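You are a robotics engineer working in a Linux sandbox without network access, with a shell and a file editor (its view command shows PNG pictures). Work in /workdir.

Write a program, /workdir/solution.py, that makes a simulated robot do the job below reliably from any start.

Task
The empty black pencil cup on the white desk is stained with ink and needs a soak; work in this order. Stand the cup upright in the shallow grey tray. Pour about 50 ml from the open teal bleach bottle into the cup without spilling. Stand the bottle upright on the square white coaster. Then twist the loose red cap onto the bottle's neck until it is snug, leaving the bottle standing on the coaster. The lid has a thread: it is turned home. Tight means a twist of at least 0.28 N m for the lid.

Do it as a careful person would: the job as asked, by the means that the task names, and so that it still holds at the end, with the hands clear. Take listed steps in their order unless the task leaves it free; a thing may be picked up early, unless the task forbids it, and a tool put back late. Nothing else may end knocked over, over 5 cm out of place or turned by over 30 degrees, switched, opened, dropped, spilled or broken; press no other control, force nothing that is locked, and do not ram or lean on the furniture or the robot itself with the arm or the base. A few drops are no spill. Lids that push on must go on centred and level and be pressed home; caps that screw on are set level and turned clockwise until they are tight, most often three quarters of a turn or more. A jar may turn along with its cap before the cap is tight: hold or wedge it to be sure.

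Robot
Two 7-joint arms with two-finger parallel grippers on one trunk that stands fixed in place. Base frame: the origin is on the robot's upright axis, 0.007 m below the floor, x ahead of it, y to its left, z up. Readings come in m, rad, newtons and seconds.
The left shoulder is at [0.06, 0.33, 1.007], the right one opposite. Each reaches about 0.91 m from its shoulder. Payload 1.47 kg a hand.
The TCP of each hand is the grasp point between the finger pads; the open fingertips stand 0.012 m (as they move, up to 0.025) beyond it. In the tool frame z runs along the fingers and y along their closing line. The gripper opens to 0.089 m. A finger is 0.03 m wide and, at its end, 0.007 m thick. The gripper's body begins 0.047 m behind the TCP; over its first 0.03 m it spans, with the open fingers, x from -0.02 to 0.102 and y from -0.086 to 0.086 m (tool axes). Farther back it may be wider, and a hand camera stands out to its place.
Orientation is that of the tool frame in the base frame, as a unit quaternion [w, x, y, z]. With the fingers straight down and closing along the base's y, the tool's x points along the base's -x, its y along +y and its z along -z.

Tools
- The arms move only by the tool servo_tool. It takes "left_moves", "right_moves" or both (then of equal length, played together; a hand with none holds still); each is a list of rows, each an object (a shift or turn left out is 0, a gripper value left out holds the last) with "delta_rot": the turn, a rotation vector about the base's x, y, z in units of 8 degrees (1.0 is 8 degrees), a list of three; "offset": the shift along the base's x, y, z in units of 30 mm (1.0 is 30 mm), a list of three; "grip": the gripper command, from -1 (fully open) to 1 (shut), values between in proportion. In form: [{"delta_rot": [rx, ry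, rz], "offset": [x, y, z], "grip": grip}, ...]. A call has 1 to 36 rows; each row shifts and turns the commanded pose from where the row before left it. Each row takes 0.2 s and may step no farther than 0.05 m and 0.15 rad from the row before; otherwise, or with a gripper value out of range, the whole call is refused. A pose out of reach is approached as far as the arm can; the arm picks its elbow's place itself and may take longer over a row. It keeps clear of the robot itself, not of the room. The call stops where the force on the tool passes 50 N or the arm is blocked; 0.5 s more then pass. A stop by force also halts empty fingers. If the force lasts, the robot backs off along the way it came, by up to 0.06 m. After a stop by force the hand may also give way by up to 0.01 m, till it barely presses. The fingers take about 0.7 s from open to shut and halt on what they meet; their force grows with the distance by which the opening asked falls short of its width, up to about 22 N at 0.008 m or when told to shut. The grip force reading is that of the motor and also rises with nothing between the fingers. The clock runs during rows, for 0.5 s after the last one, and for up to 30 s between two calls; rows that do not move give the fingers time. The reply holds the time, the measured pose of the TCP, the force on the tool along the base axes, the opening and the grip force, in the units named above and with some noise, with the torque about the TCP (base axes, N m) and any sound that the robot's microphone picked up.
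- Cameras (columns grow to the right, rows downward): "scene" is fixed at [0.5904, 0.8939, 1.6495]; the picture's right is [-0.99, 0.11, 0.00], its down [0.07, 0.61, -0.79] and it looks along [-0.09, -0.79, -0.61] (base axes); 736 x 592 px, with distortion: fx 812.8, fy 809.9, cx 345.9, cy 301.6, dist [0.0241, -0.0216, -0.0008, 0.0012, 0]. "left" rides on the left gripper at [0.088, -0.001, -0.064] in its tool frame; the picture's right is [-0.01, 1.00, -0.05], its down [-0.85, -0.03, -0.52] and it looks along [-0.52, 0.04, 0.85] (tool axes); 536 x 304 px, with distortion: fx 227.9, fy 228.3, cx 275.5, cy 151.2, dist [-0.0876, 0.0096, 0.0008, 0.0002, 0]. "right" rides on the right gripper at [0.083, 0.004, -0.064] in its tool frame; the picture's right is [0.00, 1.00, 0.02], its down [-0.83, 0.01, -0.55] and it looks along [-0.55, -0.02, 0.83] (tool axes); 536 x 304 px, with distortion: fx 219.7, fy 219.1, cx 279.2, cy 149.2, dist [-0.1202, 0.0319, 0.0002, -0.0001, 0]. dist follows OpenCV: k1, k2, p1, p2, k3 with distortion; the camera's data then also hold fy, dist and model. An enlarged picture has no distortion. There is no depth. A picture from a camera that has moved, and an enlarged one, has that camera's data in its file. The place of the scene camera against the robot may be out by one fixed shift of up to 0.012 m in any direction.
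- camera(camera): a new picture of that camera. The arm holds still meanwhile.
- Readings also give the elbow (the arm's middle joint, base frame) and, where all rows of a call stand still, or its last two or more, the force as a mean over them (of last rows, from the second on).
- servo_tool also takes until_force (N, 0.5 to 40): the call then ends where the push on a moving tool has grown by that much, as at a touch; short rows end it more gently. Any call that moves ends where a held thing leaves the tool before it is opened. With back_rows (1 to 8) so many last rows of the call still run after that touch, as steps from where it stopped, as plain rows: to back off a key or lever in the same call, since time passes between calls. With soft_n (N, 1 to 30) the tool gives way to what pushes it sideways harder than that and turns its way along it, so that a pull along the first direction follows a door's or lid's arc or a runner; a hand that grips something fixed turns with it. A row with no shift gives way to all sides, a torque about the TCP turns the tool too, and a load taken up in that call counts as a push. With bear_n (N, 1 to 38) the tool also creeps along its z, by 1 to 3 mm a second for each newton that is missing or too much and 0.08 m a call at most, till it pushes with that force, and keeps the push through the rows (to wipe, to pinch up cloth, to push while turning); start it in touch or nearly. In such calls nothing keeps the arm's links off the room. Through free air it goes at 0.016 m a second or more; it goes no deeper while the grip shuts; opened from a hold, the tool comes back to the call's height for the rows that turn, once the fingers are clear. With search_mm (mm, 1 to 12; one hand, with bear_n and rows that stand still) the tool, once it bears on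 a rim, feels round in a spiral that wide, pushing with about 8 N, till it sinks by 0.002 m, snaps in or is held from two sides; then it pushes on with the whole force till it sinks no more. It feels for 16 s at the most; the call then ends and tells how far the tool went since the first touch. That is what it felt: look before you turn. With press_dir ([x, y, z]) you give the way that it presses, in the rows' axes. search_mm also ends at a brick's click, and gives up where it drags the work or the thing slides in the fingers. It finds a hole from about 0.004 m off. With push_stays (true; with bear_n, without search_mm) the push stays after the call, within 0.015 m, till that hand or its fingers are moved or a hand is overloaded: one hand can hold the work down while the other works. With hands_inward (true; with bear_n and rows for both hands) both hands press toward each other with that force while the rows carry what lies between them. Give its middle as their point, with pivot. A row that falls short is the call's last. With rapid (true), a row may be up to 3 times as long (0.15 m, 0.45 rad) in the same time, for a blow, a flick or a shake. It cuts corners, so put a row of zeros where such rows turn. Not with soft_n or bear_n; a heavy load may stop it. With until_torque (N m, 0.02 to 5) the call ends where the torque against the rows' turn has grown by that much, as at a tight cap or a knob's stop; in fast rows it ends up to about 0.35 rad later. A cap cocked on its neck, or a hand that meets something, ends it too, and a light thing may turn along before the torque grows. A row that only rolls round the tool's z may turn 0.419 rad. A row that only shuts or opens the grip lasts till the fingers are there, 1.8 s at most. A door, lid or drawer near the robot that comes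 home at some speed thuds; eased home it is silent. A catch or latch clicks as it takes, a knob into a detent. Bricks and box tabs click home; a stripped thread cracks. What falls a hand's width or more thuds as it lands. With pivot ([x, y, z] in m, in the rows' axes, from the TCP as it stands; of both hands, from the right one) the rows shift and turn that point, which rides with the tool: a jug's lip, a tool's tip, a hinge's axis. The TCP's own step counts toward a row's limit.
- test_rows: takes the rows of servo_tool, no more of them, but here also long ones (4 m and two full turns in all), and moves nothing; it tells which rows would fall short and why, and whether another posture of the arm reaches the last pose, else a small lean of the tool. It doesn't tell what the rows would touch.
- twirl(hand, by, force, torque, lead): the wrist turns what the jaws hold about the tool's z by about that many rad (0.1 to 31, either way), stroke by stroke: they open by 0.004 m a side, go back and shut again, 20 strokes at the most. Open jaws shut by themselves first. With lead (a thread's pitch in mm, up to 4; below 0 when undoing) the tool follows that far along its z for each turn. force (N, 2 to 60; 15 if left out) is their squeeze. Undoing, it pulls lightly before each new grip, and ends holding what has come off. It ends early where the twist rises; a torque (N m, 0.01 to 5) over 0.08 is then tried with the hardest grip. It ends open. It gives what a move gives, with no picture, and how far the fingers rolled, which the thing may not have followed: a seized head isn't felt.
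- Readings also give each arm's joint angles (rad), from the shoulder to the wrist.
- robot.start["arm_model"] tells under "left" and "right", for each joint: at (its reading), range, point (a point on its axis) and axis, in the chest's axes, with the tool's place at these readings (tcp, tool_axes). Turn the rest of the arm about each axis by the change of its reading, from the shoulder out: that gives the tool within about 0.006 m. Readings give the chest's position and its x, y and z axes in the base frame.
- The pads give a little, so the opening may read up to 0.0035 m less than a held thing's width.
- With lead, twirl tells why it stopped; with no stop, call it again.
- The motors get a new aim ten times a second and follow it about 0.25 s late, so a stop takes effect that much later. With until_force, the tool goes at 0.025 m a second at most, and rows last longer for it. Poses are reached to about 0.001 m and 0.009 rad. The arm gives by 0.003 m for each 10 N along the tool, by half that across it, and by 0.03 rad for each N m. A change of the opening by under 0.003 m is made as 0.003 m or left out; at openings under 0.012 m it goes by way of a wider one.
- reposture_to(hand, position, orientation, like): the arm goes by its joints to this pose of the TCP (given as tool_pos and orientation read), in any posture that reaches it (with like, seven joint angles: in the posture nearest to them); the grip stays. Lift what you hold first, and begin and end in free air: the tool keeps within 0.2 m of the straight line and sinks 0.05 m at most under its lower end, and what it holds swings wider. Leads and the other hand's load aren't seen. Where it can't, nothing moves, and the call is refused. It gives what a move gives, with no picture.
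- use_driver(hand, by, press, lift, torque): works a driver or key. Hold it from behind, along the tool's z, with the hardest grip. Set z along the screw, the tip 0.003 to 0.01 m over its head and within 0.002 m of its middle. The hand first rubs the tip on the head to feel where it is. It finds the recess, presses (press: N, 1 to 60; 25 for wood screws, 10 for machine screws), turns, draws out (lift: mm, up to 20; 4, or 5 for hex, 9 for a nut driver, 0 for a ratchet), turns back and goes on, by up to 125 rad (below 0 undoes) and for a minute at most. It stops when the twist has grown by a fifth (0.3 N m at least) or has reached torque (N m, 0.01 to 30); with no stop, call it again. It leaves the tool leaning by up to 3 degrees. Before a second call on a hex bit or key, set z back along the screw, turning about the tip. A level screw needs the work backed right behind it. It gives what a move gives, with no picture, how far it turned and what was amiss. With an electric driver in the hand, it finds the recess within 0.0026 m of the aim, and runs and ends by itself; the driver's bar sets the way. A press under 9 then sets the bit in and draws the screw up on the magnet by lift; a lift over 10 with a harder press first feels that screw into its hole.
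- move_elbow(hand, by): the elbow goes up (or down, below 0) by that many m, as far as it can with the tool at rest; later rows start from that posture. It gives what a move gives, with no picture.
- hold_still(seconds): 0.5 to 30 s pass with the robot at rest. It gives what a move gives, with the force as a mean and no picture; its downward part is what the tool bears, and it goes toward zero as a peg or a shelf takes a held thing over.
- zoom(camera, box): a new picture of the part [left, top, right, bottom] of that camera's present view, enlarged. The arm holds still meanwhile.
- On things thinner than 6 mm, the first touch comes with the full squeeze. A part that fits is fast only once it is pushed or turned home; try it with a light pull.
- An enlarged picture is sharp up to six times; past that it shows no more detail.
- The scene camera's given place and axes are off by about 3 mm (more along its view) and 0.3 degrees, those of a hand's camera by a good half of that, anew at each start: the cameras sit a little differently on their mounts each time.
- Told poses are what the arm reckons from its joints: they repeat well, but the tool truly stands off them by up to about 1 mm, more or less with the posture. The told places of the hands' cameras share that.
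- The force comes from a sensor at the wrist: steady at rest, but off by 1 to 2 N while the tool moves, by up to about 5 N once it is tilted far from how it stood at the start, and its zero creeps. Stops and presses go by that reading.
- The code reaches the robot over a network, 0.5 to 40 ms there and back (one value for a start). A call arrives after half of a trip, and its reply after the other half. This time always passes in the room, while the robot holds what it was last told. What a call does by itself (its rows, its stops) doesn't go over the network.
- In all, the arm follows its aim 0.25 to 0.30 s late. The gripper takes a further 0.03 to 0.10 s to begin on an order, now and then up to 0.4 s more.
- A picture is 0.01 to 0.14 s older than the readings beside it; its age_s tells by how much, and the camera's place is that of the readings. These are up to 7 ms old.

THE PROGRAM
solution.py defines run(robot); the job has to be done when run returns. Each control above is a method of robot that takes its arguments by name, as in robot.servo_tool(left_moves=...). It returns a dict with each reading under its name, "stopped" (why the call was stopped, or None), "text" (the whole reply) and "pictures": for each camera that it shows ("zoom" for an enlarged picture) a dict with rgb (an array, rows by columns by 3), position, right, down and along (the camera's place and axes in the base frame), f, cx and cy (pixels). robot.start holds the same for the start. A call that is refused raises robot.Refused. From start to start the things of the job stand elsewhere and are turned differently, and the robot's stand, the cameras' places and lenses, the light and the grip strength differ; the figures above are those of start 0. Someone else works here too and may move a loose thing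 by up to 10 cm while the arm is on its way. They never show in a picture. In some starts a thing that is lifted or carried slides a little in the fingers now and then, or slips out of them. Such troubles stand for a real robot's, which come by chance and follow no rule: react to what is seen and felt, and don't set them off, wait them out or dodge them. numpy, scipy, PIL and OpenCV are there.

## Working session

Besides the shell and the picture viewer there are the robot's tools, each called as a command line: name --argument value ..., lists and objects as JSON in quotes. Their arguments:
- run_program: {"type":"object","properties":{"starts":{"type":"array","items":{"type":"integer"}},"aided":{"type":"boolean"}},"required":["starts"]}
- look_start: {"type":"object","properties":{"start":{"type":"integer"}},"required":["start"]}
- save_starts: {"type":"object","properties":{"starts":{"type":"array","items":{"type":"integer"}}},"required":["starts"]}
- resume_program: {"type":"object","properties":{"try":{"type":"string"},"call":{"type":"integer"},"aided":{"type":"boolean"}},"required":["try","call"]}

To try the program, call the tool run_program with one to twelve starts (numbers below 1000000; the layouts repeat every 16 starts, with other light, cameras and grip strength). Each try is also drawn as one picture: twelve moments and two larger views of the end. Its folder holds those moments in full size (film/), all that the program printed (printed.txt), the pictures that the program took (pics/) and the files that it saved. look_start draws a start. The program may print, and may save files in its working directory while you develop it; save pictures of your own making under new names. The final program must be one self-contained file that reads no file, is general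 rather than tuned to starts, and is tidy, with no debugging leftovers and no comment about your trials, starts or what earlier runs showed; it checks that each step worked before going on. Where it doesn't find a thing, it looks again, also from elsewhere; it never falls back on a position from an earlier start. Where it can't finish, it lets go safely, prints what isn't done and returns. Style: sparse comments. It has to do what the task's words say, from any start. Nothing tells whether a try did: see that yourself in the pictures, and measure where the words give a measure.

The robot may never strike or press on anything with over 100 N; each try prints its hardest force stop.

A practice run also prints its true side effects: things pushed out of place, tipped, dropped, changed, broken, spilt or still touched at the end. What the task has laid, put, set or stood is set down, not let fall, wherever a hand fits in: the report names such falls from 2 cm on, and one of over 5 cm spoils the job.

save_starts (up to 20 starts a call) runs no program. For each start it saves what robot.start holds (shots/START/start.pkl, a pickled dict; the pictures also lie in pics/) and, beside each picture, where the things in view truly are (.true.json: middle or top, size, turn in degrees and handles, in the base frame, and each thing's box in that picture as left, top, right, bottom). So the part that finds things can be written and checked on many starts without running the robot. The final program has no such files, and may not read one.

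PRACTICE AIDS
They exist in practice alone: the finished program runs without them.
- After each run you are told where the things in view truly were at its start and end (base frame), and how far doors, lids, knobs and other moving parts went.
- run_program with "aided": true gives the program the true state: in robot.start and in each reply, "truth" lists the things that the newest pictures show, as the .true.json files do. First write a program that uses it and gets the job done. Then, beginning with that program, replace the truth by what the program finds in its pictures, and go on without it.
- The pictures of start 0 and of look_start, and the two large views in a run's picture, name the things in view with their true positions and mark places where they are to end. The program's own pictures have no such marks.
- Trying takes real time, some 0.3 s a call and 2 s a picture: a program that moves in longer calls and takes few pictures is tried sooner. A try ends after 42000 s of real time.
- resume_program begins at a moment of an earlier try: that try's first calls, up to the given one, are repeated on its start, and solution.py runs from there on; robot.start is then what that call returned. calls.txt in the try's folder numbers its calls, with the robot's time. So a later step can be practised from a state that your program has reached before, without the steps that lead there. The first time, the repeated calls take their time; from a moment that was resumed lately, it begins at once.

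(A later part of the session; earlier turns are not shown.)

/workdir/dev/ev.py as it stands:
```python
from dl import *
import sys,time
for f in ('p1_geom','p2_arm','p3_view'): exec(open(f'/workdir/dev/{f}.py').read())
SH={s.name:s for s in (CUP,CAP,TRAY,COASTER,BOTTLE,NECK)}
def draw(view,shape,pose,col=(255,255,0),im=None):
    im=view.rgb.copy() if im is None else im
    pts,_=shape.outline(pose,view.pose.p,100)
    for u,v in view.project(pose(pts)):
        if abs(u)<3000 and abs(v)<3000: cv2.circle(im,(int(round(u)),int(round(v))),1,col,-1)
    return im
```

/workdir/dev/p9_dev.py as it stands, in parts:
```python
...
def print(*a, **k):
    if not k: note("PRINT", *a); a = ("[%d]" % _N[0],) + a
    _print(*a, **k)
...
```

```bash
cd /workdir/dev; cat p3_view.py; cat lv.sh tm.sh sub.py rp.py
```

```text
class View:
    def __init__(self, picture, offset=(0, 0, 0), least_white=1.0):
        self.rgb = np.asarray(picture["rgb"])
        self.white = max(float(np.percentile(self.rgb.min(2), 92)), least_white)
        axes = np.array([picture["right"], picture["down"], picture["along"]], float).T
        self.pose = Pose(picture["position"], Rotation.from_matrix(axes).as_matrix()) @ Pose(offset)
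        self.focal = np.array([picture["f"], picture.get("fy") or picture["f"]], float)
        self.centre = np.array([picture["cx"], picture["cy"]], float)
        self.dist = np.zeros(5) if picture.get("dist") is None else picture["dist"]
        self.size = np.array(self.rgb.shape[1::-1])

    def project(self, points):
        x, y, z = np.moveaxis((np.asarray(points) - self.pose.p) @ self.pose.axes, -1, 0)
        x, y = x / np.maximum(z, 1e-3), y / np.maximum(z, 1e-3)
        k1, k2, p1, p2, k3 = self.dist
        r2 = np.minimum(x * x + y * y, 3.0)
        radial = 1 + r2 * (k1 + r2 * (k2 + r2 * k3))
        bent = [x * radial + 2 * p1 * x * y + p2 * (r2 + 2 * x * x), y * radial + 2 * p2 * x * y + p1 * (r2 + 2 * y * y)]
        return np.stack(bent, -1) * self.focal + self.centre

    def shows(self, pixels):
        return np.all((pixels >= 1) & (pixels < self.size - 2), -1)

    def scale(self, point):
        """Pixels per metre at point."""
        return self.focal[0] / max((point - self.pose.p) @ self.pose.axes[:, 2], 0.03)

    def tones(self):
        """Logarithms of red, green and blue, relative to the picture's white."""
        smooth = cv2.GaussianBlur(self.rgb.astype(np.float32), (0, 0), 0.8)
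        some = smooth[::4, ::4].reshape(-1, 3)
        pale = np.median(some[some.min(1) >= np.percentile(some.min(1), 70)], 0) + 1
        cast = np.clip(pale / pale.mean(), 0.85, 1.15)
        return np.moveaxis(np.log(smooth / (self.white * cast) + 0.05), -1, 0)


def sample(image, pixels):
    return map_coordinates(image, [pixels[..., 1], pixels[..., 0]], order=1, mode="nearest")


def ramp(value, low, high):
    return np.clip((value - low) / (high - low), 0, 1)


# Each colour test gives how well the pixels match, and an image that falls by about 1 across the outline.
def teal(tones, scale):
    r, g, b = tones
    match = ramp(g - r, 0.1, 0.28) * ramp(b - g, 0.4, 0.2) * ramp(b - r, -0.1, 0.1)
    return match, 6 * (np.minimum(np.exp(g), 0.45) - np.exp(r))


def red(tones, scale):
    r, g, b = tones
    return ramp(r - g, 0.25, 0.55) * ramp(g - b, 0.6, 0.35), 4 * np.exp(r) - 10 * np.exp(g)


def black(tones, scale):
    r, g, b = tones
    tint = np.max([g - 1.5 * r + 0.5 * b, g - b, r - g - 0.5], 0)
    return ramp(g, -0.55, -0.85) * ramp(tint, 0.5, 0.3), -7 * np.exp(g / 2)


def grey(tones, scale):
    level = tones.mean(0)
    return ramp(np.ptp(tones, axis=0), 0.45, 0.28) * ramp(level, -1.4, -1.0), -6 * level


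def white(tones, scale):
    level = tones.mean(0)
    window = np.ones((2 * max(2, round(0.006 * scale)) + 1,) * 2, np.uint8)
    shadow_line = cv2.morphologyEx(level, cv2.MORPH_BLACKHAT, window)
    plain = ramp(np.ptp(tones, axis=0), 0.5, 0.35) * ramp(level, -1.1, -0.8)
    return plain * ramp(cv2.blur(shadow_line, window.shape), 0.06, 0.03), -16 * shadow_line * cv2.erode(plain, window)


def shifts(size, *axes):
    return [np.r_[size * np.asarray(axis), 0, 0, 0] for axis in axes]


def turns(size, *axes):
    return [np.r_[0, 0, 0, size * np.asarray(axis)] for axis in axes]


ON_DESK = shifts(0.03, (1, 0, 0), (0, 1, 0)) + turns(0.5, UP) + shifts(0.003, UP)


class Shape:
    """A stack of superellipses, each given as (height, half length, half width, exponent)."""

    def __init__(self, name, colour, sections, period=None, tolerance=0.0007, label_top=0.0, leans=False, lies=False):
        self.name, self.colour, self.period = name, colour, period
        self.tolerance, self.label_top, self.leans = tolerance, label_top, leans
        self.sections = z, a, b, power = np.array(sections, float).T[:, :, None]
        angle = (np.arange(72) + 0.5) * math.pi / 36
        cos, sin = np.cos(angle), np.sin(angle)
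        radius = (abs(cos) ** power + abs(sin) ** power) ** (-1 / power)
        points = np.stack([a * radius * cos, b * radius * sin, z + 0 * cos], -1)
        normals = unit(np.cross(np.roll(points, -1, 1) - np.roll(points, 1, 1), np.gradient(points, axis=0)))
        lid = np.tile(UP, (1, len(angle), 1))
        first = 0 if z.min() == 0 else 1
        self.points = np.concatenate([points[:1], points, points[-1:]])[first:]
        self.normals = np.concatenate([-lid, normals, lid])[first:]
        self.middle = UP * (z.min() + z.max()) / 2
        self.freedom = ON_DESK + (turns(0.3, (1, 0, 0), (0, 1, 0)) + shifts(0.012, UP) if leans else [])
        sides = [turn(flat(yaw) * math.pi / 2) for yaw in np.radians((0, 45, 90, 135))] if lies else []
        self.stances = [Pose(self.middle, axes) @ Pose(-self.middle) for axes in [np.eye(3)] + sides]

    def lowest(self, pose):
        return pose(self.points)[..., 2].min()

    def resting(self, pose, level):
        """The pose set upright if it nearly is, and let down onto level if that is given."""
        if pose.tilt < rad(8):
            pose = Pose(pose(self.middle) - self.middle, turn(UP * pose.yaw))
        return pose.moved(UP * (level - self.lowest(pose))) if level else pose

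    def blocks(self, eye, rays):
        z, a, b, power = self.sections
        x, y = eye[:2, None, None] + rays.T[:2, None] * (z - eye[2]) / (rays[:, 2] + 1e-12)
        return np.any(np.minimum(abs(x) / a, 1) ** power + np.minimum(abs(y) / b, 1) ** power < 1, 0)

    def outline(self, pose, eye, count):
        """Evenly spread silhouette points and their normals, in the shape's frame."""
        eye = pose.inverse()(eye)
        grid = np.dstack([self.points, self.normals, np.sum((self.points - eye) * self.normals, -1)])
        found = []
        for one, other in ((grid[:-1], grid[1:]), (grid, np.roll(grid, 1, 1))):
            flips = one[..., 6] * other[..., 6] < 0
            one, other = one[flips], other[flips]
            found.append(one + (other - one) * one[:, 6:] / (one[:, 6:] - other[:, 6:]))
        found = np.concatenate(found)
        found = found[~self.blocks(eye, found[:, :3] + 0.002 * unit(found[:, 3:6]) - eye)]
        rays, gap, chosen = unit(found[:, :3] - eye), np.full(len(found), np.inf), []
        for _ in range(min(count, len(found))):
            chosen.append(gap.argmax())
            gap = np.minimum(gap, np.linalg.norm(rays - rays[chosen[-1]], axis=1))
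        return found[chosen, :3], unit(found[chosen, 3:6])


def prism(length, width, height, power):
    return [(z, length / 2, width / 2, power) for z in np.linspace(0, height, 2 + int(height / 0.003))]


def cylinder(radius, height):
    return prism(2 * radius, 2 * radius, height, 2)


def bottle_sections(lowest):
    z = np.linspace(lowest, 0.2427, 60)
    girth = np.interp(z, (0, 0.006, 0.159, 0.169, 0.2275), (0.8, 1, 1, 0.935, 0))
    return np.column_stack([z, 0.0147 + 0.029 * girth, 0.0147 + 0.02 * girth, 2 + 0.59 * girth])


CUP_SECTIONS = [(0, 0.04, 0.04, 2)] + cylinder(CUP_RADIUS, CUP_HEIGHT)[1:]
CUP = Shape("cup", black, CUP_SECTIONS, leans=True)
STOOD_CUP = Shape("cup", black, CUP_SECTIONS)
RIM = Shape("cup", black, cylinder(CUP_RADIUS, CUP_HEIGHT - 0.0008)[-2:], tolerance=0.00025)
CAP = Shape("cap", red, cylinder(CAP_RADIUS, CAP_HEIGHT - 0.002) + [(CAP_HEIGHT, 0.016, 0.016, 2)], lies=True)
TRAY = Shape("tray", grey, prism(*TRAY_SIZE, 30), math.pi, tolerance=0.0012)
COASTER = Shape("coaster", white, prism(*COASTER_SIZE, 30), math.pi / 2)
BOTTLE = Shape("bottle", teal, bottle_sections(0), math.pi, tolerance=0.0009, label_top=0.155)
NECK = Shape("neck", teal, bottle_sections(0.195))
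FINGER = Shape("finger", black, [(z, 0.015, 0.0035, 30) for z in np.linspace(-0.005, 0.009, 24)], tolerance=0.0004)


def find_edges(view, images, shape, pose, reach):
    """Outline points, the edge pixel found for each, its outward direction per metre and its strength."""
    match, image = images
    points, normals = shape.outline(pose, view.pose.p, 120)
    pixels = view.project(pose(points))
    tangents = np.cross(pose(points) - view.pose.p, normals @ pose.axes.T)
    outward = unit(view.project(pose(points) + 1e-3 * tangents) - pixels)[:, ::-1] * (1, -1)
    scale = view.scale(pose(shape.middle))
    span, half = max(2, round(reach * scale)), int(np.clip(round(0.001 * scale), 1, 3))
    steps = np.arange(-span - half - 1, span + half + 2)
    spots = pixels[:, None] + steps[:, None] * outward[:, None]
    profile = sample(image, spots)
    fall = (profile[:, :-2 * half] - profile[:, 2 * half:]) * view.shows(spots[:, half:-half])
    before, here, after = fall[:, :-2], fall[:, 1:-1], fall[:, 2:]
    steps = steps[half + 1:-half - 1]
    peaks = np.tanh(here) * (here >= before) * (here > after) * (1 - 0.5 * (steps / span) ** 2)
    best = np.arange(len(points)), peaks.argmax(1)
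    fraction = 0.5 * (after[best] - before[best]) / np.maximum(2 * here[best] - before[best] - after[best], 1e-6)
    edges = pixels + (steps[best[1]] + np.clip(fraction, -1, 1))[:, None] * outward
    within = np.max([sample(match, edges - depth * scale * outward) for depth in (0.003, 0.008)], 0)
    within[points[:, 2] < shape.label_top] = 1
    keep = view.shows(pixels)
    strength = ramp(peaks[best], 0.1, 0.35) * within * min(1.0, 1.5 * keep.sum() / max(len(keep), 1))
    return points[keep], edges[keep], outward[keep] / scale, strength[keep]


def fit(views, shape, pose, freedom, reach):
    """Match the outline to the views; freedom lists the allowed (shift, turn) motions at their likely size.

    Returns the pose and the share of the outline that was found.
    """
    start, pivot = pose, pose(shape.middle)
    images = [shape.colour(view.tones(), view.scale(pivot)) for view in views]
    grain = max(shape.tolerance, 0.8 / min(view.scale(pivot) for view in views))

    def posed(amounts):
        motion = amounts[:-1] @ np.array(freedom)
        return Pose(pivot + motion[:3], turn(motion[3:])) @ start.moved(-pivot)

    def misses(amounts):
        pose, swell = posed(amounts), 0.0005 * amounts[-1]
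        return np.concatenate([np.sum((view.project(pose(points)) - edges) * outward, 1) + swell
                               for view, (points, edges, outward, _) in zip(views, found)])

    amounts, basis = np.zeros(len(freedom) + 1), np.eye(len(freedom) + 1)
    for span in np.maximum(reach * 0.7 ** np.arange(8), 3.5 * grain):
        found = [find_edges(*each, shape, posed(amounts), span) for each in zip(views, images)]
        strength = np.concatenate([each[3] for each in found])
        if strength.sum() < 8:
            return start, 0.0
        miss = misses(amounts)
        slope = np.array([misses(amounts + 0.01 * nudge) - miss for nudge in basis]) / 0.01
        for narrowing in (1, 1.5, 2, 2.5):
            weight = strength / (1 + (narrowing * miss / span) ** 2) ** 2 / (3 * grain) ** 2
            step = np.linalg.solve(slope * weight @ slope.T + basis, slope * weight @ miss + amounts)
            amounts, miss = amounts - step, miss - step @ slope
    return posed(amounts), float(np.mean(strength * (abs(miss) < 1.5 * grain)))


def candidates(view, shape, centre, radius):
    """The likeliest upright poses on the level of centre, best first."""
    match, image = shape.colour(view.tones(), view.scale(centre + shape.middle))
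    step = 0.0025 if shape is COASTER else 0.005
    block = np.mgrid[-0.025:0.0249:step, -0.025:0.0249:step, :1].reshape(3, -1).T
    yaws = np.arange(0, shape.period, rad(30 if shape is BOTTLE else 5)) if shape.period else [0.0]
    found = []
    for cell in centre + np.mgrid[-radius:radius + 0.025:0.05, -radius:radius + 0.025:0.05, :1].reshape(3, -1).T:
        if not (0.48 < cell[0] < 0.95 and view.shows(view.project(cell + shape.middle))):
            continue
        best = 0.0, None
        for yaw in yaws:
            pose = Pose(cell, turn(UP * yaw))
            points, normals = shape.outline(pose, view.pose.p, 32)
            if len(points) < 32:
                break
            spots = pose([points - 0.8 * step * normals, points + 0.6 * step * normals, points - 0.009 * normals])
            pixels = view.project(spots)
            slide = np.stack([view.project(spots + 0.01 * axis) - pixels for axis in np.eye(3)], -2) / 0.01
            u, v = np.moveaxis(np.clip(pixels[..., None, :] + block @ slide + 0.5, 0, view.size - 1).astype(int), -1, 0)
            score = np.clip(image[v[0], u[0]] - image[v[1], u[1]], -1, 1).mean(0) * match[v[2], u[2]].mean(0)
            if score.max() > best[0]:
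                best = score.max(), pose.moved(block[score.argmax()])
        if best[0] > 0.1 and best[1](shape.points)[..., 0].min() > NEAREST:
            found.append(best)
    return sorted(found, key=lambda each: -each[0])[:4]


def cup_wall(view, cup, angles):
    """Heights, and the tones seen at each along the far inner wall; heights below zero show the floor."""
    heights = np.arange(-0.025, 0.035, 0.0002)
    around = azimuth(cup.p - view.pose.p) + np.radians(np.arange(*angles))
    wall = np.broadcast_arrays(CUP_BORE * np.cos(around), CUP_BORE * np.sin(around), heights[:, None] + CUP_FLOOR)
    pixels = view.project(cup.p + np.stack(wall, -1))
    return heights, np.stack([sample(tone, pixels) for tone in view.tones()], -1)


def floor_shine(heights, tones, share=10):
    return np.percentile(tones[heights < -0.003].mean(-1), share)


def liquid_volume(heights, tones):
    """Millilitres, from the edge where the liquid's even surface ends; None where there is no such edge."""
    surface = np.median(tones[heights < 0], (0, 1))
    even = ramp(np.linalg.norm(tones - surface, axis=-1), 0.7, 0.3).mean(1)
    if even[abs(heights - 0.001) < 0.001].mean() < 0.5:
        return PUDDLE_ML
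    even_below = np.convolve(even, np.ones(25) / 25)[:len(even) - 8]
    edge = np.tanh(np.linalg.norm(tones[8:] - tones[:-8], axis=-1) / 0.3).mean(1)
    score = edge * even_below * (heights[4:-4] > 0)
    depth = heights[4 + score.argmax()]
    return max(PUDDLE_ML, depth * math.pi * CUP_BORE ** 2 * 1e6) if score.max() > 0.4 else None


def closed_end_up(view, cap):
    """An open end shows darker inside than on its rim."""
    ring = np.array([flat(angle) for angle in np.arange(0, 6.2, 0.1)])
    radii = np.array([0.004, 0.008, 0.012, 0.0158])[:, None, None]
    *inside, rim = sample(view.tones()[0], view.project(cap(radii * ring + UP * CAP_HEIGHT))).mean(1)
    return cap.tilt < 0.1 and np.mean(inside) > rim - 0.16


def room_around(view, centre):
    """A function that tells how far points over the desk are from the things round centre."""
    offsets = np.moveaxis(np.mgrid[-0.15:0.15:0.002, -0.15:0.15:0.002, :1][..., 0], 0, -1)
    r, g, b = (sample(tone, view.project(centre + offsets)) for tone in view.tones())
    taken = (np.ptp([r, g, b], axis=0) > 0.45) | (g < -1.0)
    taken = binary_opening(taken & (np.linalg.norm(offsets, axis=-1) > CAP_RADIUS + 0.008), iterations=2)
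    tall = binary_propagation(binary_opening(taken & (b - g > 0.25), iterations=5), mask=taken)
    low_gap, tall_gap = (0.002 * (distance_transform_edt(~mask) - distance_transform_edt(mask)).T for mask in (taken, tall))

    def room(points):
        cells, height = (points - centre + 0.15)[:, :2] / 0.002, points[:, 2] - centre[2]
        return np.minimum(sample(low_gap, cells) + 2 * np.maximum(height - 0.045, 0),
                          sample(tall_gap, cells) + np.maximum(height - 0.115, 0))

    return room


class Eye:
    """A hand's camera, its told place corrected by where it sees its own open fingers."""

    def __init__(self, arm):
        self.arm = arm
        views = [View(arm.robot.start["pictures"][arm.name]) for _ in range(3)]
        self.lens = views.pop()
        for view, side in zip(views, (-1, 1)):
            view.pose = view.pose.moved((side * (arm.opening + 0.007) / 2 + 0.0007) * arm.pose.axes[:, 1])
        fingers, share = fit(views, FINGER, arm.pose, shifts(0.005, *np.eye(3)), 0.005)
        self.offset = (arm.pose.p - fingers.p) @ self.lens.pose.axes * (share > 0.4)
        self.mount = arm.pose.inverse() @ self.lens.pose

    def shoot(self, control, key, **options):
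        return View(control(camera=self.arm.name, **options)["pictures"][key], self.offset, 0.9 * self.lens.white)

    def view(self):
        return self.shoot(self.arm.robot.camera, self.arm.name)

    def close_up(self, shape, pose, margin):
        self.lens.pose = self.arm.pose @ self.mount
        pixels = self.lens.project(pose(shape.points + margin * shape.normals)).reshape(-1, 2)
        box = np.clip([pixels.min(0), pixels.max(0)], 0, self.lens.size).astype(int)
        if min(box[1] - box[0]) < 16:
            return self.view()
        return self.shoot(self.arm.robot.zoom, "zoom", box=box.ravel().tolist())

    def measure(self, shape, pose, freedom, reach=0.012, stances=1):
        view = self.close_up(shape, pose, reach + 0.004)
        return max((fit([view], shape, pose @ stance, freedom, reach / part)
                    for stance in shape.stances[:stances] for part in (1, 2, 4)), key=lambda each: each[1])

    def locate(self, shape, centre, radius, expected=None):
        """The pose of a thing that rests on the level of centre, or is propped up a little; else None."""
        best, share = self.measure(shape, expected, shape.freedom) if expected else (None, 0.0)
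        if share < 0.55:
            if best and apart(best.p, expected.p) < 0.006:
                share += 0.1
            view = self.view()
            rough = [(score, *fit([view], shape, pose, shape.freedom, 0.008))
                     for score, pose in candidates(view, shape, centre, radius)]
            for _, pose, _ in sorted(rough, key=lambda each: -each[0] * each[2])[:2]:
                if share < 0.7:
                    other = self.measure(shape, pose, shape.freedom, 0.008, len(shape.stances))
                    best, share = max((best, share), other, key=lambda each: each[1])
        if share < 0.4:
            return None
        return shape.resting(best, None if shape.leans else centre[2])
#!/bin/sh
# level readings, twirls and setbacks of runs
for r in "$@"; do d=$(ls -d ../runs/$r ../runs/*_start$r 2>/dev/null | tail -1); echo "== $d"
awk '/level/{printf "%s@%.1f ", $2, $8} /twirl/{match($0,/[0-9.]+ close_bottle/); printf "| twirl %s ", substr($0,RSTART,RLENGTH-13)} /search_mm/{printf "| SEARCH "} /PRINT/{printf "\n%s\n",$0}' $d/log.txt
echo "trickle steps: $(grep -c 'zoom right pour>trickle' $d/log.txt) pictures: $(grep -cE ' (zoom|camera) ' $d/log.txt)"; done
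#!/bin/sh
# true moves and setbacks, compact
pat=${PAT:-'pencil|desk lamp\[|lid|cd player\[|stone|transfer|book'}
for r in "$@"; do d=$(ls -d ../runs/$r ../runs/*_start$r 2>/dev/null | tail -1); echo "== $d"
grep -E "PRINT|REFUSED|TRUE moved ($pat)" $d/log.txt | sed 's/ *TRUE moved//; s/, /,/g' | cut -c1-110 | tr '\n' ';'; echo; done
def sub(f,a,b):
    s=open(f).read(); assert s.count(a)==1,(f,a,s.count(a)); open(f,'w').write(s.replace(a,b))
def block(f,start,end,new):
    s=open(f).read(); i=s.index(start); j=s.index(end,i+1) if end else len(s); open(f,'w').write(s[:i]+new+s[j:])
"""replay helpers: pic(run, call), fits(run); CLI: rp.py RUN cols scale call... | f<fit#>..."""
from ev import *
import json,os
def rdir(run): return sorted(glob.glob(f'/workdir/runs/{run}')+glob.glob(f'/workdir/runs/*_start{run}'))[-1]
def picmap(run):
    d=rdir(run); calls=[int(l.split()[0]) for l in open(d+'/calls.txt') if l.split()[3] in ('camera','zoom')]
    files=sorted((f for f in glob.glob(d+'/pics/*.png') if not os.path.basename(f).startswith('000')),key=lambda f:int(os.path.basename(f).split('_')[0]))
    calls=calls[len(calls)-len(files):]
    return dict(zip(calls,files))
def pic(run,n):
    f=picmap(run)[n]; j=json.load(open(f[:-4]+'.json')); j['rgb']=cv2.imread(f)[...,::-1].copy(); return j
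def fits(run): return pickle.load(open(rdir(run)+'/fits.pkl','rb'))
if __name__=='__main__':
    ims=[];lab=[]; run=None
    for a in sys.argv[3:]:
        if ':' in a: run,a=a.split(':')
        if a[0]=='f':
            f=fits(run)[int(a[1:])]; V=View(pic(run,f['n'])); sh=globals()[f['shape']]
            ims.append(draw(V,sh,Pose(*f['got']),im=draw(V,sh,Pose(*f['guess']),(0,160,255)))); lab.append(f"{run} {a} n{f['n']} {f['share']:.2f}")
        elif a[0]=='m': ims.append(cv2.imread(sorted(glob.glob(rdir(run)+'/film/*'))[int(a[1:])])[...,::-1].copy()); lab.append(f'{run} {a}')
        else: ims.append(pic(run,int(a))['rgb']); lab.append(f'{run} {a}')
    sheet(ims,int(sys.argv[1]),float(sys.argv[2]),labels=lab)
```

```bash
cd /workdir/dev; ls ../runs | tail -15; grep -E "level|hold_still" ../runs/035_start39/log.txt | cut -c1-150 | sed 's/hold_still seconds=0.5//' | head -90
```

```text
031_start25
031_start27
032_start22
033_start27
034_start25
035_start21
035_start24
035_start26
035_start30
035_start31
035_start32
035_start33
035_start35
035_start36
035_start39
61 74.6   [0.5545, -0.0414, 0.8904] open 0.0888 F [0.25, -0.4, 0.79]   pour>take_bottle
64 78.7   [0.5546, -0.0416, 0.9154] open 0.0675 F [0.29, -0.41, -1.82]   pour>take_bottle
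    level - raw None shine -2.72/-2.59 tilt 0.00 poured 0.0
75 93.1   [0.5656, -0.0002, 0.8863] open 0.0672 F [0.02, -0.2, -1.9]   pour>trickle
    level - raw None shine -2.81/-2.71 tilt 88.38 poured 0.0
78 94.9   [0.5654, -0.0002, 0.8871] open 0.0672 F [0.43, -0.41, -1.81]   pour>trickle
    level - raw None shine -2.84/-2.71 tilt 88.96 poured 0.0
81 96.8   [0.5651, -0.0001, 0.8882] open 0.0672 F [0.13, -0.16, -1.49]   pour>trickle
    level - raw None shine -2.80/-2.70 tilt 89.88 poured 0.0
84 98.8   [0.5654, 0.0002, 0.8891] open 0.0672 F [0.22, -0.44, -1.33]   pour>trickle
    level - raw None shine -2.81/-2.70 tilt 90.35 poured 0.0
87 100.6   [0.5656, 0.0007, 0.8901] open 0.0672 F [0.27, -0.78, -1.54]   pour>trickle
    level - raw None shine -2.83/-2.72 tilt 91.14 poured 0.0
90 102.5   [0.5655, 0.0012, 0.8913] open 0.0672 F [0.07, -0.23, -1.6]   pour>trickle
    level - raw 10 shine -2.54/-1.88 tilt 91.62 poured 0.0
93 104.3   [0.5655, 0.0012, 0.8918] open 0.0672 F [0.25, -0.33, -1.86]   pour>trickle
    level - raw 10 shine -2.24/-1.82 tilt 91.83 poured 0.0
96 106.2   [0.5655, 0.0013, 0.8916] open 0.0672 F [-0.11, -0.24, -1.65]   pour>trickle
    level - raw 10 shine -2.73/-2.13 tilt 92.30 poured 0.0
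99 108.0   [0.5655, 0.0014, 0.8921] open 0.0672 F [-0.14, -0.41, -1.57]   pour>trickle
    level - raw 10 shine -2.64/-1.95 tilt 92.30 poured 0.0
102 109.8   [0.5654, 0.0013, 0.8927] open 0.0672 F [0.1, -0.36, -1.79]   pour>trickle
    level 10 raw 10 shine -1.14/-1.05 tilt 92.90 poured 0.0
105 111.7   [0.5654, 0.0013, 0.8927] open 0.0672 F [0.08, -0.36, -1.69]   pour>trickle
    level - raw 10 shine -2.38/-1.92 tilt 92.90 poured 10.0
108 113.5   [0.5654, 0.0013, 0.8927] open 0.0672 F [0.07, -0.34, -1.65]   pour>trickle
    level 21.4 raw 21.420478269603127 shine -1.07/-0.99 tilt 92.90 poured 10.0
111 115.4   [0.5654, 0.0013, 0.8927] open 0.0672 F [0.06, -0.35, -1.59]   pour>trickle
    level 19.6 raw 19.557827985289748 shine -1.10/-1.05 tilt 92.90 poured 21.4
114 117.2   [0.5654, 0.0014, 0.8932] open 0.0672 F [0.17, -0.58, -1.45]   pour>trickle
    level 18.6 raw 18.62650284313306 shine -1.08/-1.04 tilt 93.22 poured 19.6
117 119.1   [0.5654, 0.0014, 0.8932] open 0.0672 F [0.14, -0.57, -1.39]   pour>trickle
    level 14.9 raw 14.901202274506309 shine -1.06/-0.97 tilt 93.22 poured 18.6
120 120.9   [0.5658, 0.0016, 0.894] open 0.0672 F [0.04, -0.53, -1.55]   pour>trickle
    level 49.4 raw 49.36023253430378 shine -1.09/-0.86 tilt 93.81 poured 14.9
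123 122.8   [0.5658, 0.0016, 0.8941] open 0.0672 F [0.03, -0.55, -1.46]   pour>trickle
    level 48.4 raw 48.428907392147096 shine -1.10/-1.02 tilt 93.80 poured 16.7
126 124.6   [0.5651, 0.0022, 0.8947] open 0.0672 F [0.34, -0.58, -1.55]   pour>trickle
    level 71.7 raw 71.7120359460643 shine -1.10/-0.83 tilt 94.07 poured 18.6
129 126.4   [0.5651, 0.0023, 0.8947] open 0.0672 F [0.36, -0.58, -1.47]   pour>trickle
    level 53.1 raw 53.08553310293053 shine -1.10/-1.03 tilt 94.07 poured 20.4
132 128.3   [0.5649, 0.0024, 0.8953] open 0.0672 F [0.3, -0.29, -1.11]   pour>trickle
    level 61.5 raw 61.467459382340735 shine -1.07/-0.95 tilt 94.83 poured 22.2
135 130.1   [0.5649, 0.0024, 0.8953] open 0.0672 F [0.27, -0.28, -1.02]   pour>trickle
    level 77.3 raw 77.29998679900444 shine -1.09/-1.04 tilt 94.83 poured 24.1
138 132.0   [0.565, 0.0025, 0.8957] open 0.0672 F [0.37, -0.18, -0.64]   pour>trickle
    level 71.7 raw 71.7120359460643 shine -1.07/-0.93 tilt 95.09 poured 25.9
141 133.8   [0.565, 0.0025, 0.8955] open 0.0672 F [0.31, -0.25, -0.64]   pour>trickle
    level 86.6 raw 86.61323822057133 shine -1.09/-1.02 tilt 95.30 poured 27.8
144 135.7   [0.565, 0.0026, 0.8961] open 0.0672 F [0.08, -0.21, -0.59]   pour>trickle
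    level 105.2 raw 105.2397410637051 shine -1.08/-1.04 tilt 95.74 poured 29.6
147 137.5   [0.565, 0.0026, 0.8962] open 0.0672 F [0.14, -0.17, -0.54]   pour>trickle
    level 96.9 raw 96.8578147842949 shine -1.07/-1.01 tilt 95.74 poured 31.5
150 139.6   [0.5652, 0.0026, 0.8965] open 0.0672 F [0.17, -0.25, -0.54]   pour>trickle
    level 109.9 raw 109.89636677448854 shine -1.05/-0.87 tilt 95.97 poured 33.3
    level 112.7 raw 112.6903422009586 shine -0.92/-0.90 tilt 0.00 poured 35.4
```

```bash
cd /workdir/dev; cat e10.py
```

```text
from rp import *
def walls(r):
    c=f'/tmp/walls_{r}.pkl'
    if not os.path.exists(c):
        out=[];cup=None
        for f in fits(r):
            if f['shape']=='RIM':
                V=View(pic(r,f['n'])); cup,q=fit([V],RIM,Pose(*f['guess']),ON_DESK[:2],.006)
                out.append((f['n'],f['where'].endswith('inspect_cup'),pic(r,f['n']),cup.p))
        pickle.dump(out,open(c,'wb'))
    return pickle.load(open(c,'rb'))
def lv(h,t,th=.16,q=50):
    surface=np.median(t[h<-0.004],(0,1))
    off=np.linalg.norm(t-surface,axis=-1)>th
    off[h<-0.004]=False; off[-1]=True
    e=h[off.argmax(0)]*math.pi*CUP_BORE**2*1e6
    return np.percentile(e,q), np.subtract(*np.percentile(e,(75,25)))
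if __name__=='__main__':
  for r in sys.argv[1:]:
    print('==',r)
    for n,rest,p,c in walls(r):
        V=View(p); h,t=cup_wall(V,Pose(c),(-5,45))
        if floor_shine(h,t)<-1.4: continue
        o=liquid_volume(h,t)
        print(n,'*' if rest else ' ','old',o and round(o),' '.join('%5.1f(%2.0f)'%lv(h,t,th) for th in (.15,.22,.3)), ' '.join('%5.1f(%2.0f)'%lv(*cup_wall(V,Pose(c),(-35,35)),th) for th in (.15,.22,.3)) if rest else '')
```

```bash
cd /workdir/dev; python3 rp.py 4 0.6 035_start39:103 106 109 112 115 118 121 124 127 130 133 136 && echo ok
```

```text
ok
```

View /tmp/m.png

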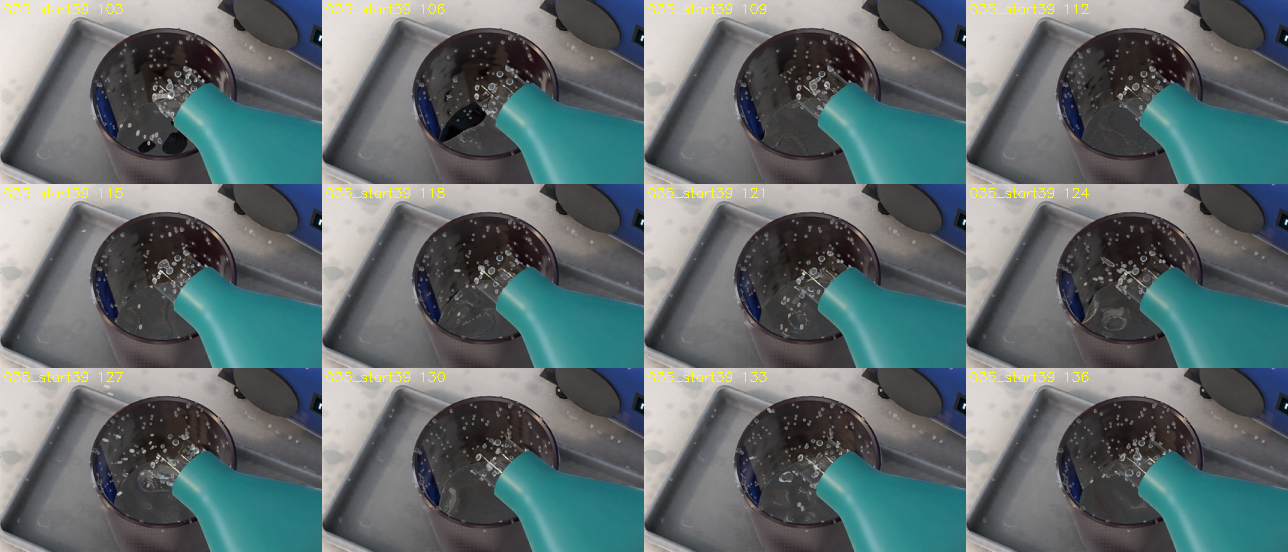

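```bash
cd /workdir/dev; cat > pl.py <<'E'
import re,glob,sys
def stages(d):
    t=0;cur=[];out=[];w=None
    for l in open(d+'/log.txt'):
        m=re.match(r'\d+ ([\d.]+) ',l)
        if m: t=float(m.group(1))
        if 'hold_still' in l: w=-float(re.search(r'F \[.*, (.*)\]',l).group(1))
        m=re.match(r'\s+level (\S+) raw (\S+) shine (\S+)/(\S+) tilt (\S+)',l)
        if m:
            v=None if m.group(1) in('-','None') else float(m.group(1)); tilt=float(m.group(5))
            if tilt<30:
                out.append((cur,v)); cur=[]
            else: cur.append((t,tilt,v,float(m.group(3)),float(m.group(4)),w,m.group(1)))
    return out
if __name__=='__main__':
  for d in sorted(sum((glob.glob('/workdir/runs/'+a) for a in sys.argv[1:]),[])):
    try: S=stages(d)
    except Exception as e: continue
    if len(S)<2: continue
    print(d.split('/')[-1],end=' ')
    for cur,v in S[1:]:
        k=next((i for i,c in enumerate(cur) if c[6]!='-'),len(cur))
        if not cur: continue
        print('[%d dry, %.1f°>%.1f°:'%(k,cur[min(k,len(cur)-1)][1],cur[-1][1]),' '.join('?' if c[2] is None else '%.0f'%c[2] for c in cur[k:]),'=> %s]'%(v and round(v)),end=' ')
    print()
E
python3 pl.py '02[3-9]_*' '03*'
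```

```text
026_start10 [10 dry, 92.0°>93.3°: 11 13 23 24 39 38 44 58 => 55] 
026_start11 [10 dry, 90.5°>92.2°: 10 ? 31 27 56 40 65 => 63] 
026_start13 [10 dry, 92.2°>93.4°: 10 15 20 14 35 35 39 47 => 65] 
026_start14 [8 dry, 91.8°>91.8°: 10 21 33 12 => 57] 
026_start15 [9 dry, 92.3°>93.3°: 23 24 24 36 55 => 37] [0 dry, 92.7°>93.2°: 44 46 54 => 51] 
026_start16 [9 dry, 91.7°>91.9°: ? 10 34 15 => 27] [0 dry, 91.9°>93.0°: 29 31 31 39 41 26 58 => 59] 
026_start17 [9 dry, 91.2°>91.7°: ? 28 ? 29 => 37] [0 dry, 91.1°>92.1°: 40 42 46 56 => 54] 
026_start19 [8 dry, 91.8°>92.2°: 20 13 23 15 => 25] [0 dry, 92.1°>92.3°: 23 25 33 ? 46 => 45] [0 dry, 91.8°>92.8°: 45 46 49 => 49] 
026_start22 [10 dry, 92.6°>93.8°: 10 10 12 30 37 28 => 48] 
029_start18 [11 dry, 91.7°>91.7°: 15 10 27 20 => 30] [0 dry, 91.4°>92.2°: 32 36 35 37 42 => 50] 
029_start20 [8 dry, 91.5°>91.5°: 10 18 10 27 23 => 34] [0 dry, 91.0°>92.5°: 34 36 39 42 43 54 => 58] 
029_start21 [20 dry, 92.8°>93.7°: 11 14 16 21 21 25 23 27 47 => 50] 
029_start25 [9 dry, 91.8°>92.2°: 10 ? ? 26 16 => 25] [0 dry, 91.7°>92.9°: 33 34 36 35 34 29 26 46 => 43] [0 dry, 92.8°>92.8°: 48 => 49] 
029_start27 [10 dry, 91.0°>91.0°: 33 39 34 => 40] [0 dry, 90.4°>90.8°: 44 44 47 => 48] 
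029_start28 [9 dry, 91.4°>91.4°: 15 10 10 15 ? => 16] [0 dry, 91.5°>92.8°: 10 17 14 21 32 31 33 10 42 => 52] 
029_start29 [7 dry, 91.4°>91.4°: 125 25 19 => 20] [0 dry, 91.7°>96.7°: 10 27 27 25 26 25 24 24 23 24 23 22 22 22 26 25 25 18 21 20 27 27 33 30 42 => 55] 
035_start21 [12 dry, 93.0°>93.0°: 16 18 20 30 18 => 25] [0 dry, 92.8°>93.8°: 20 37 36 38 41 48 => 48] 
035_start24 [9 dry, 92.5°>92.5°: 19 10 10 => 23] [0 dry, 92.1°>93.6°: 23 25 27 29 30 21 40 => 56] 
035_start26 [24 dry, 93.4°>93.4°: 10 10 20 10 33 => 43] [0 dry, 93.3°>94.0°: 44 42 50 => 55] 
035_start30 [13 dry, 92.7°>92.7°: 20 19 22 23 32 => 36] [0 dry, 92.9°>92.9°: 52 => 48] 
035_start31 [9 dry, 92.8°>92.8°: 17 31 => 20] [1 dry, 92.5°>93.2°: 28 25 32 35 37 37 41 => 41] [0 dry, 92.6°>92.6°: 47 => 46] [0 dry, 93.2°>93.2°: 50 => 50] 
035_start32 [8 dry, 91.8°>92.2°: 10 10 18 27 21 => 25] [0 dry, 91.8°>92.2°: 14 24 38 => 38] [0 dry, 91.9°>91.9°: 45 => 47] 
035_start33 [11 dry, 91.7°>91.7°: 28 => 30] [0 dry, 91.3°>91.9°: 31 30 44 => 44] [0 dry, 91.9°>91.9°: 49 => 49] 
035_start35 [10 dry, 91.5°>91.5°: 16 20 26 10 => 44] [0 dry, 91.2°>91.6°: 46 48 => 52] 
035_start36 [9 dry, 91.0°>91.0°: 10 25 28 27 33 => 30] [0 dry, 91.3°>92.8°: 32 35 36 37 40 40 46 => 46] [0 dry, 92.5°>92.5°: 49 => 54] 
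035_start39 [9 dry, 92.9°>96.0°: 10 ? 21 20 19 15 49 48 72 53 62 77 72 87 105 97 110 => 113] 
```

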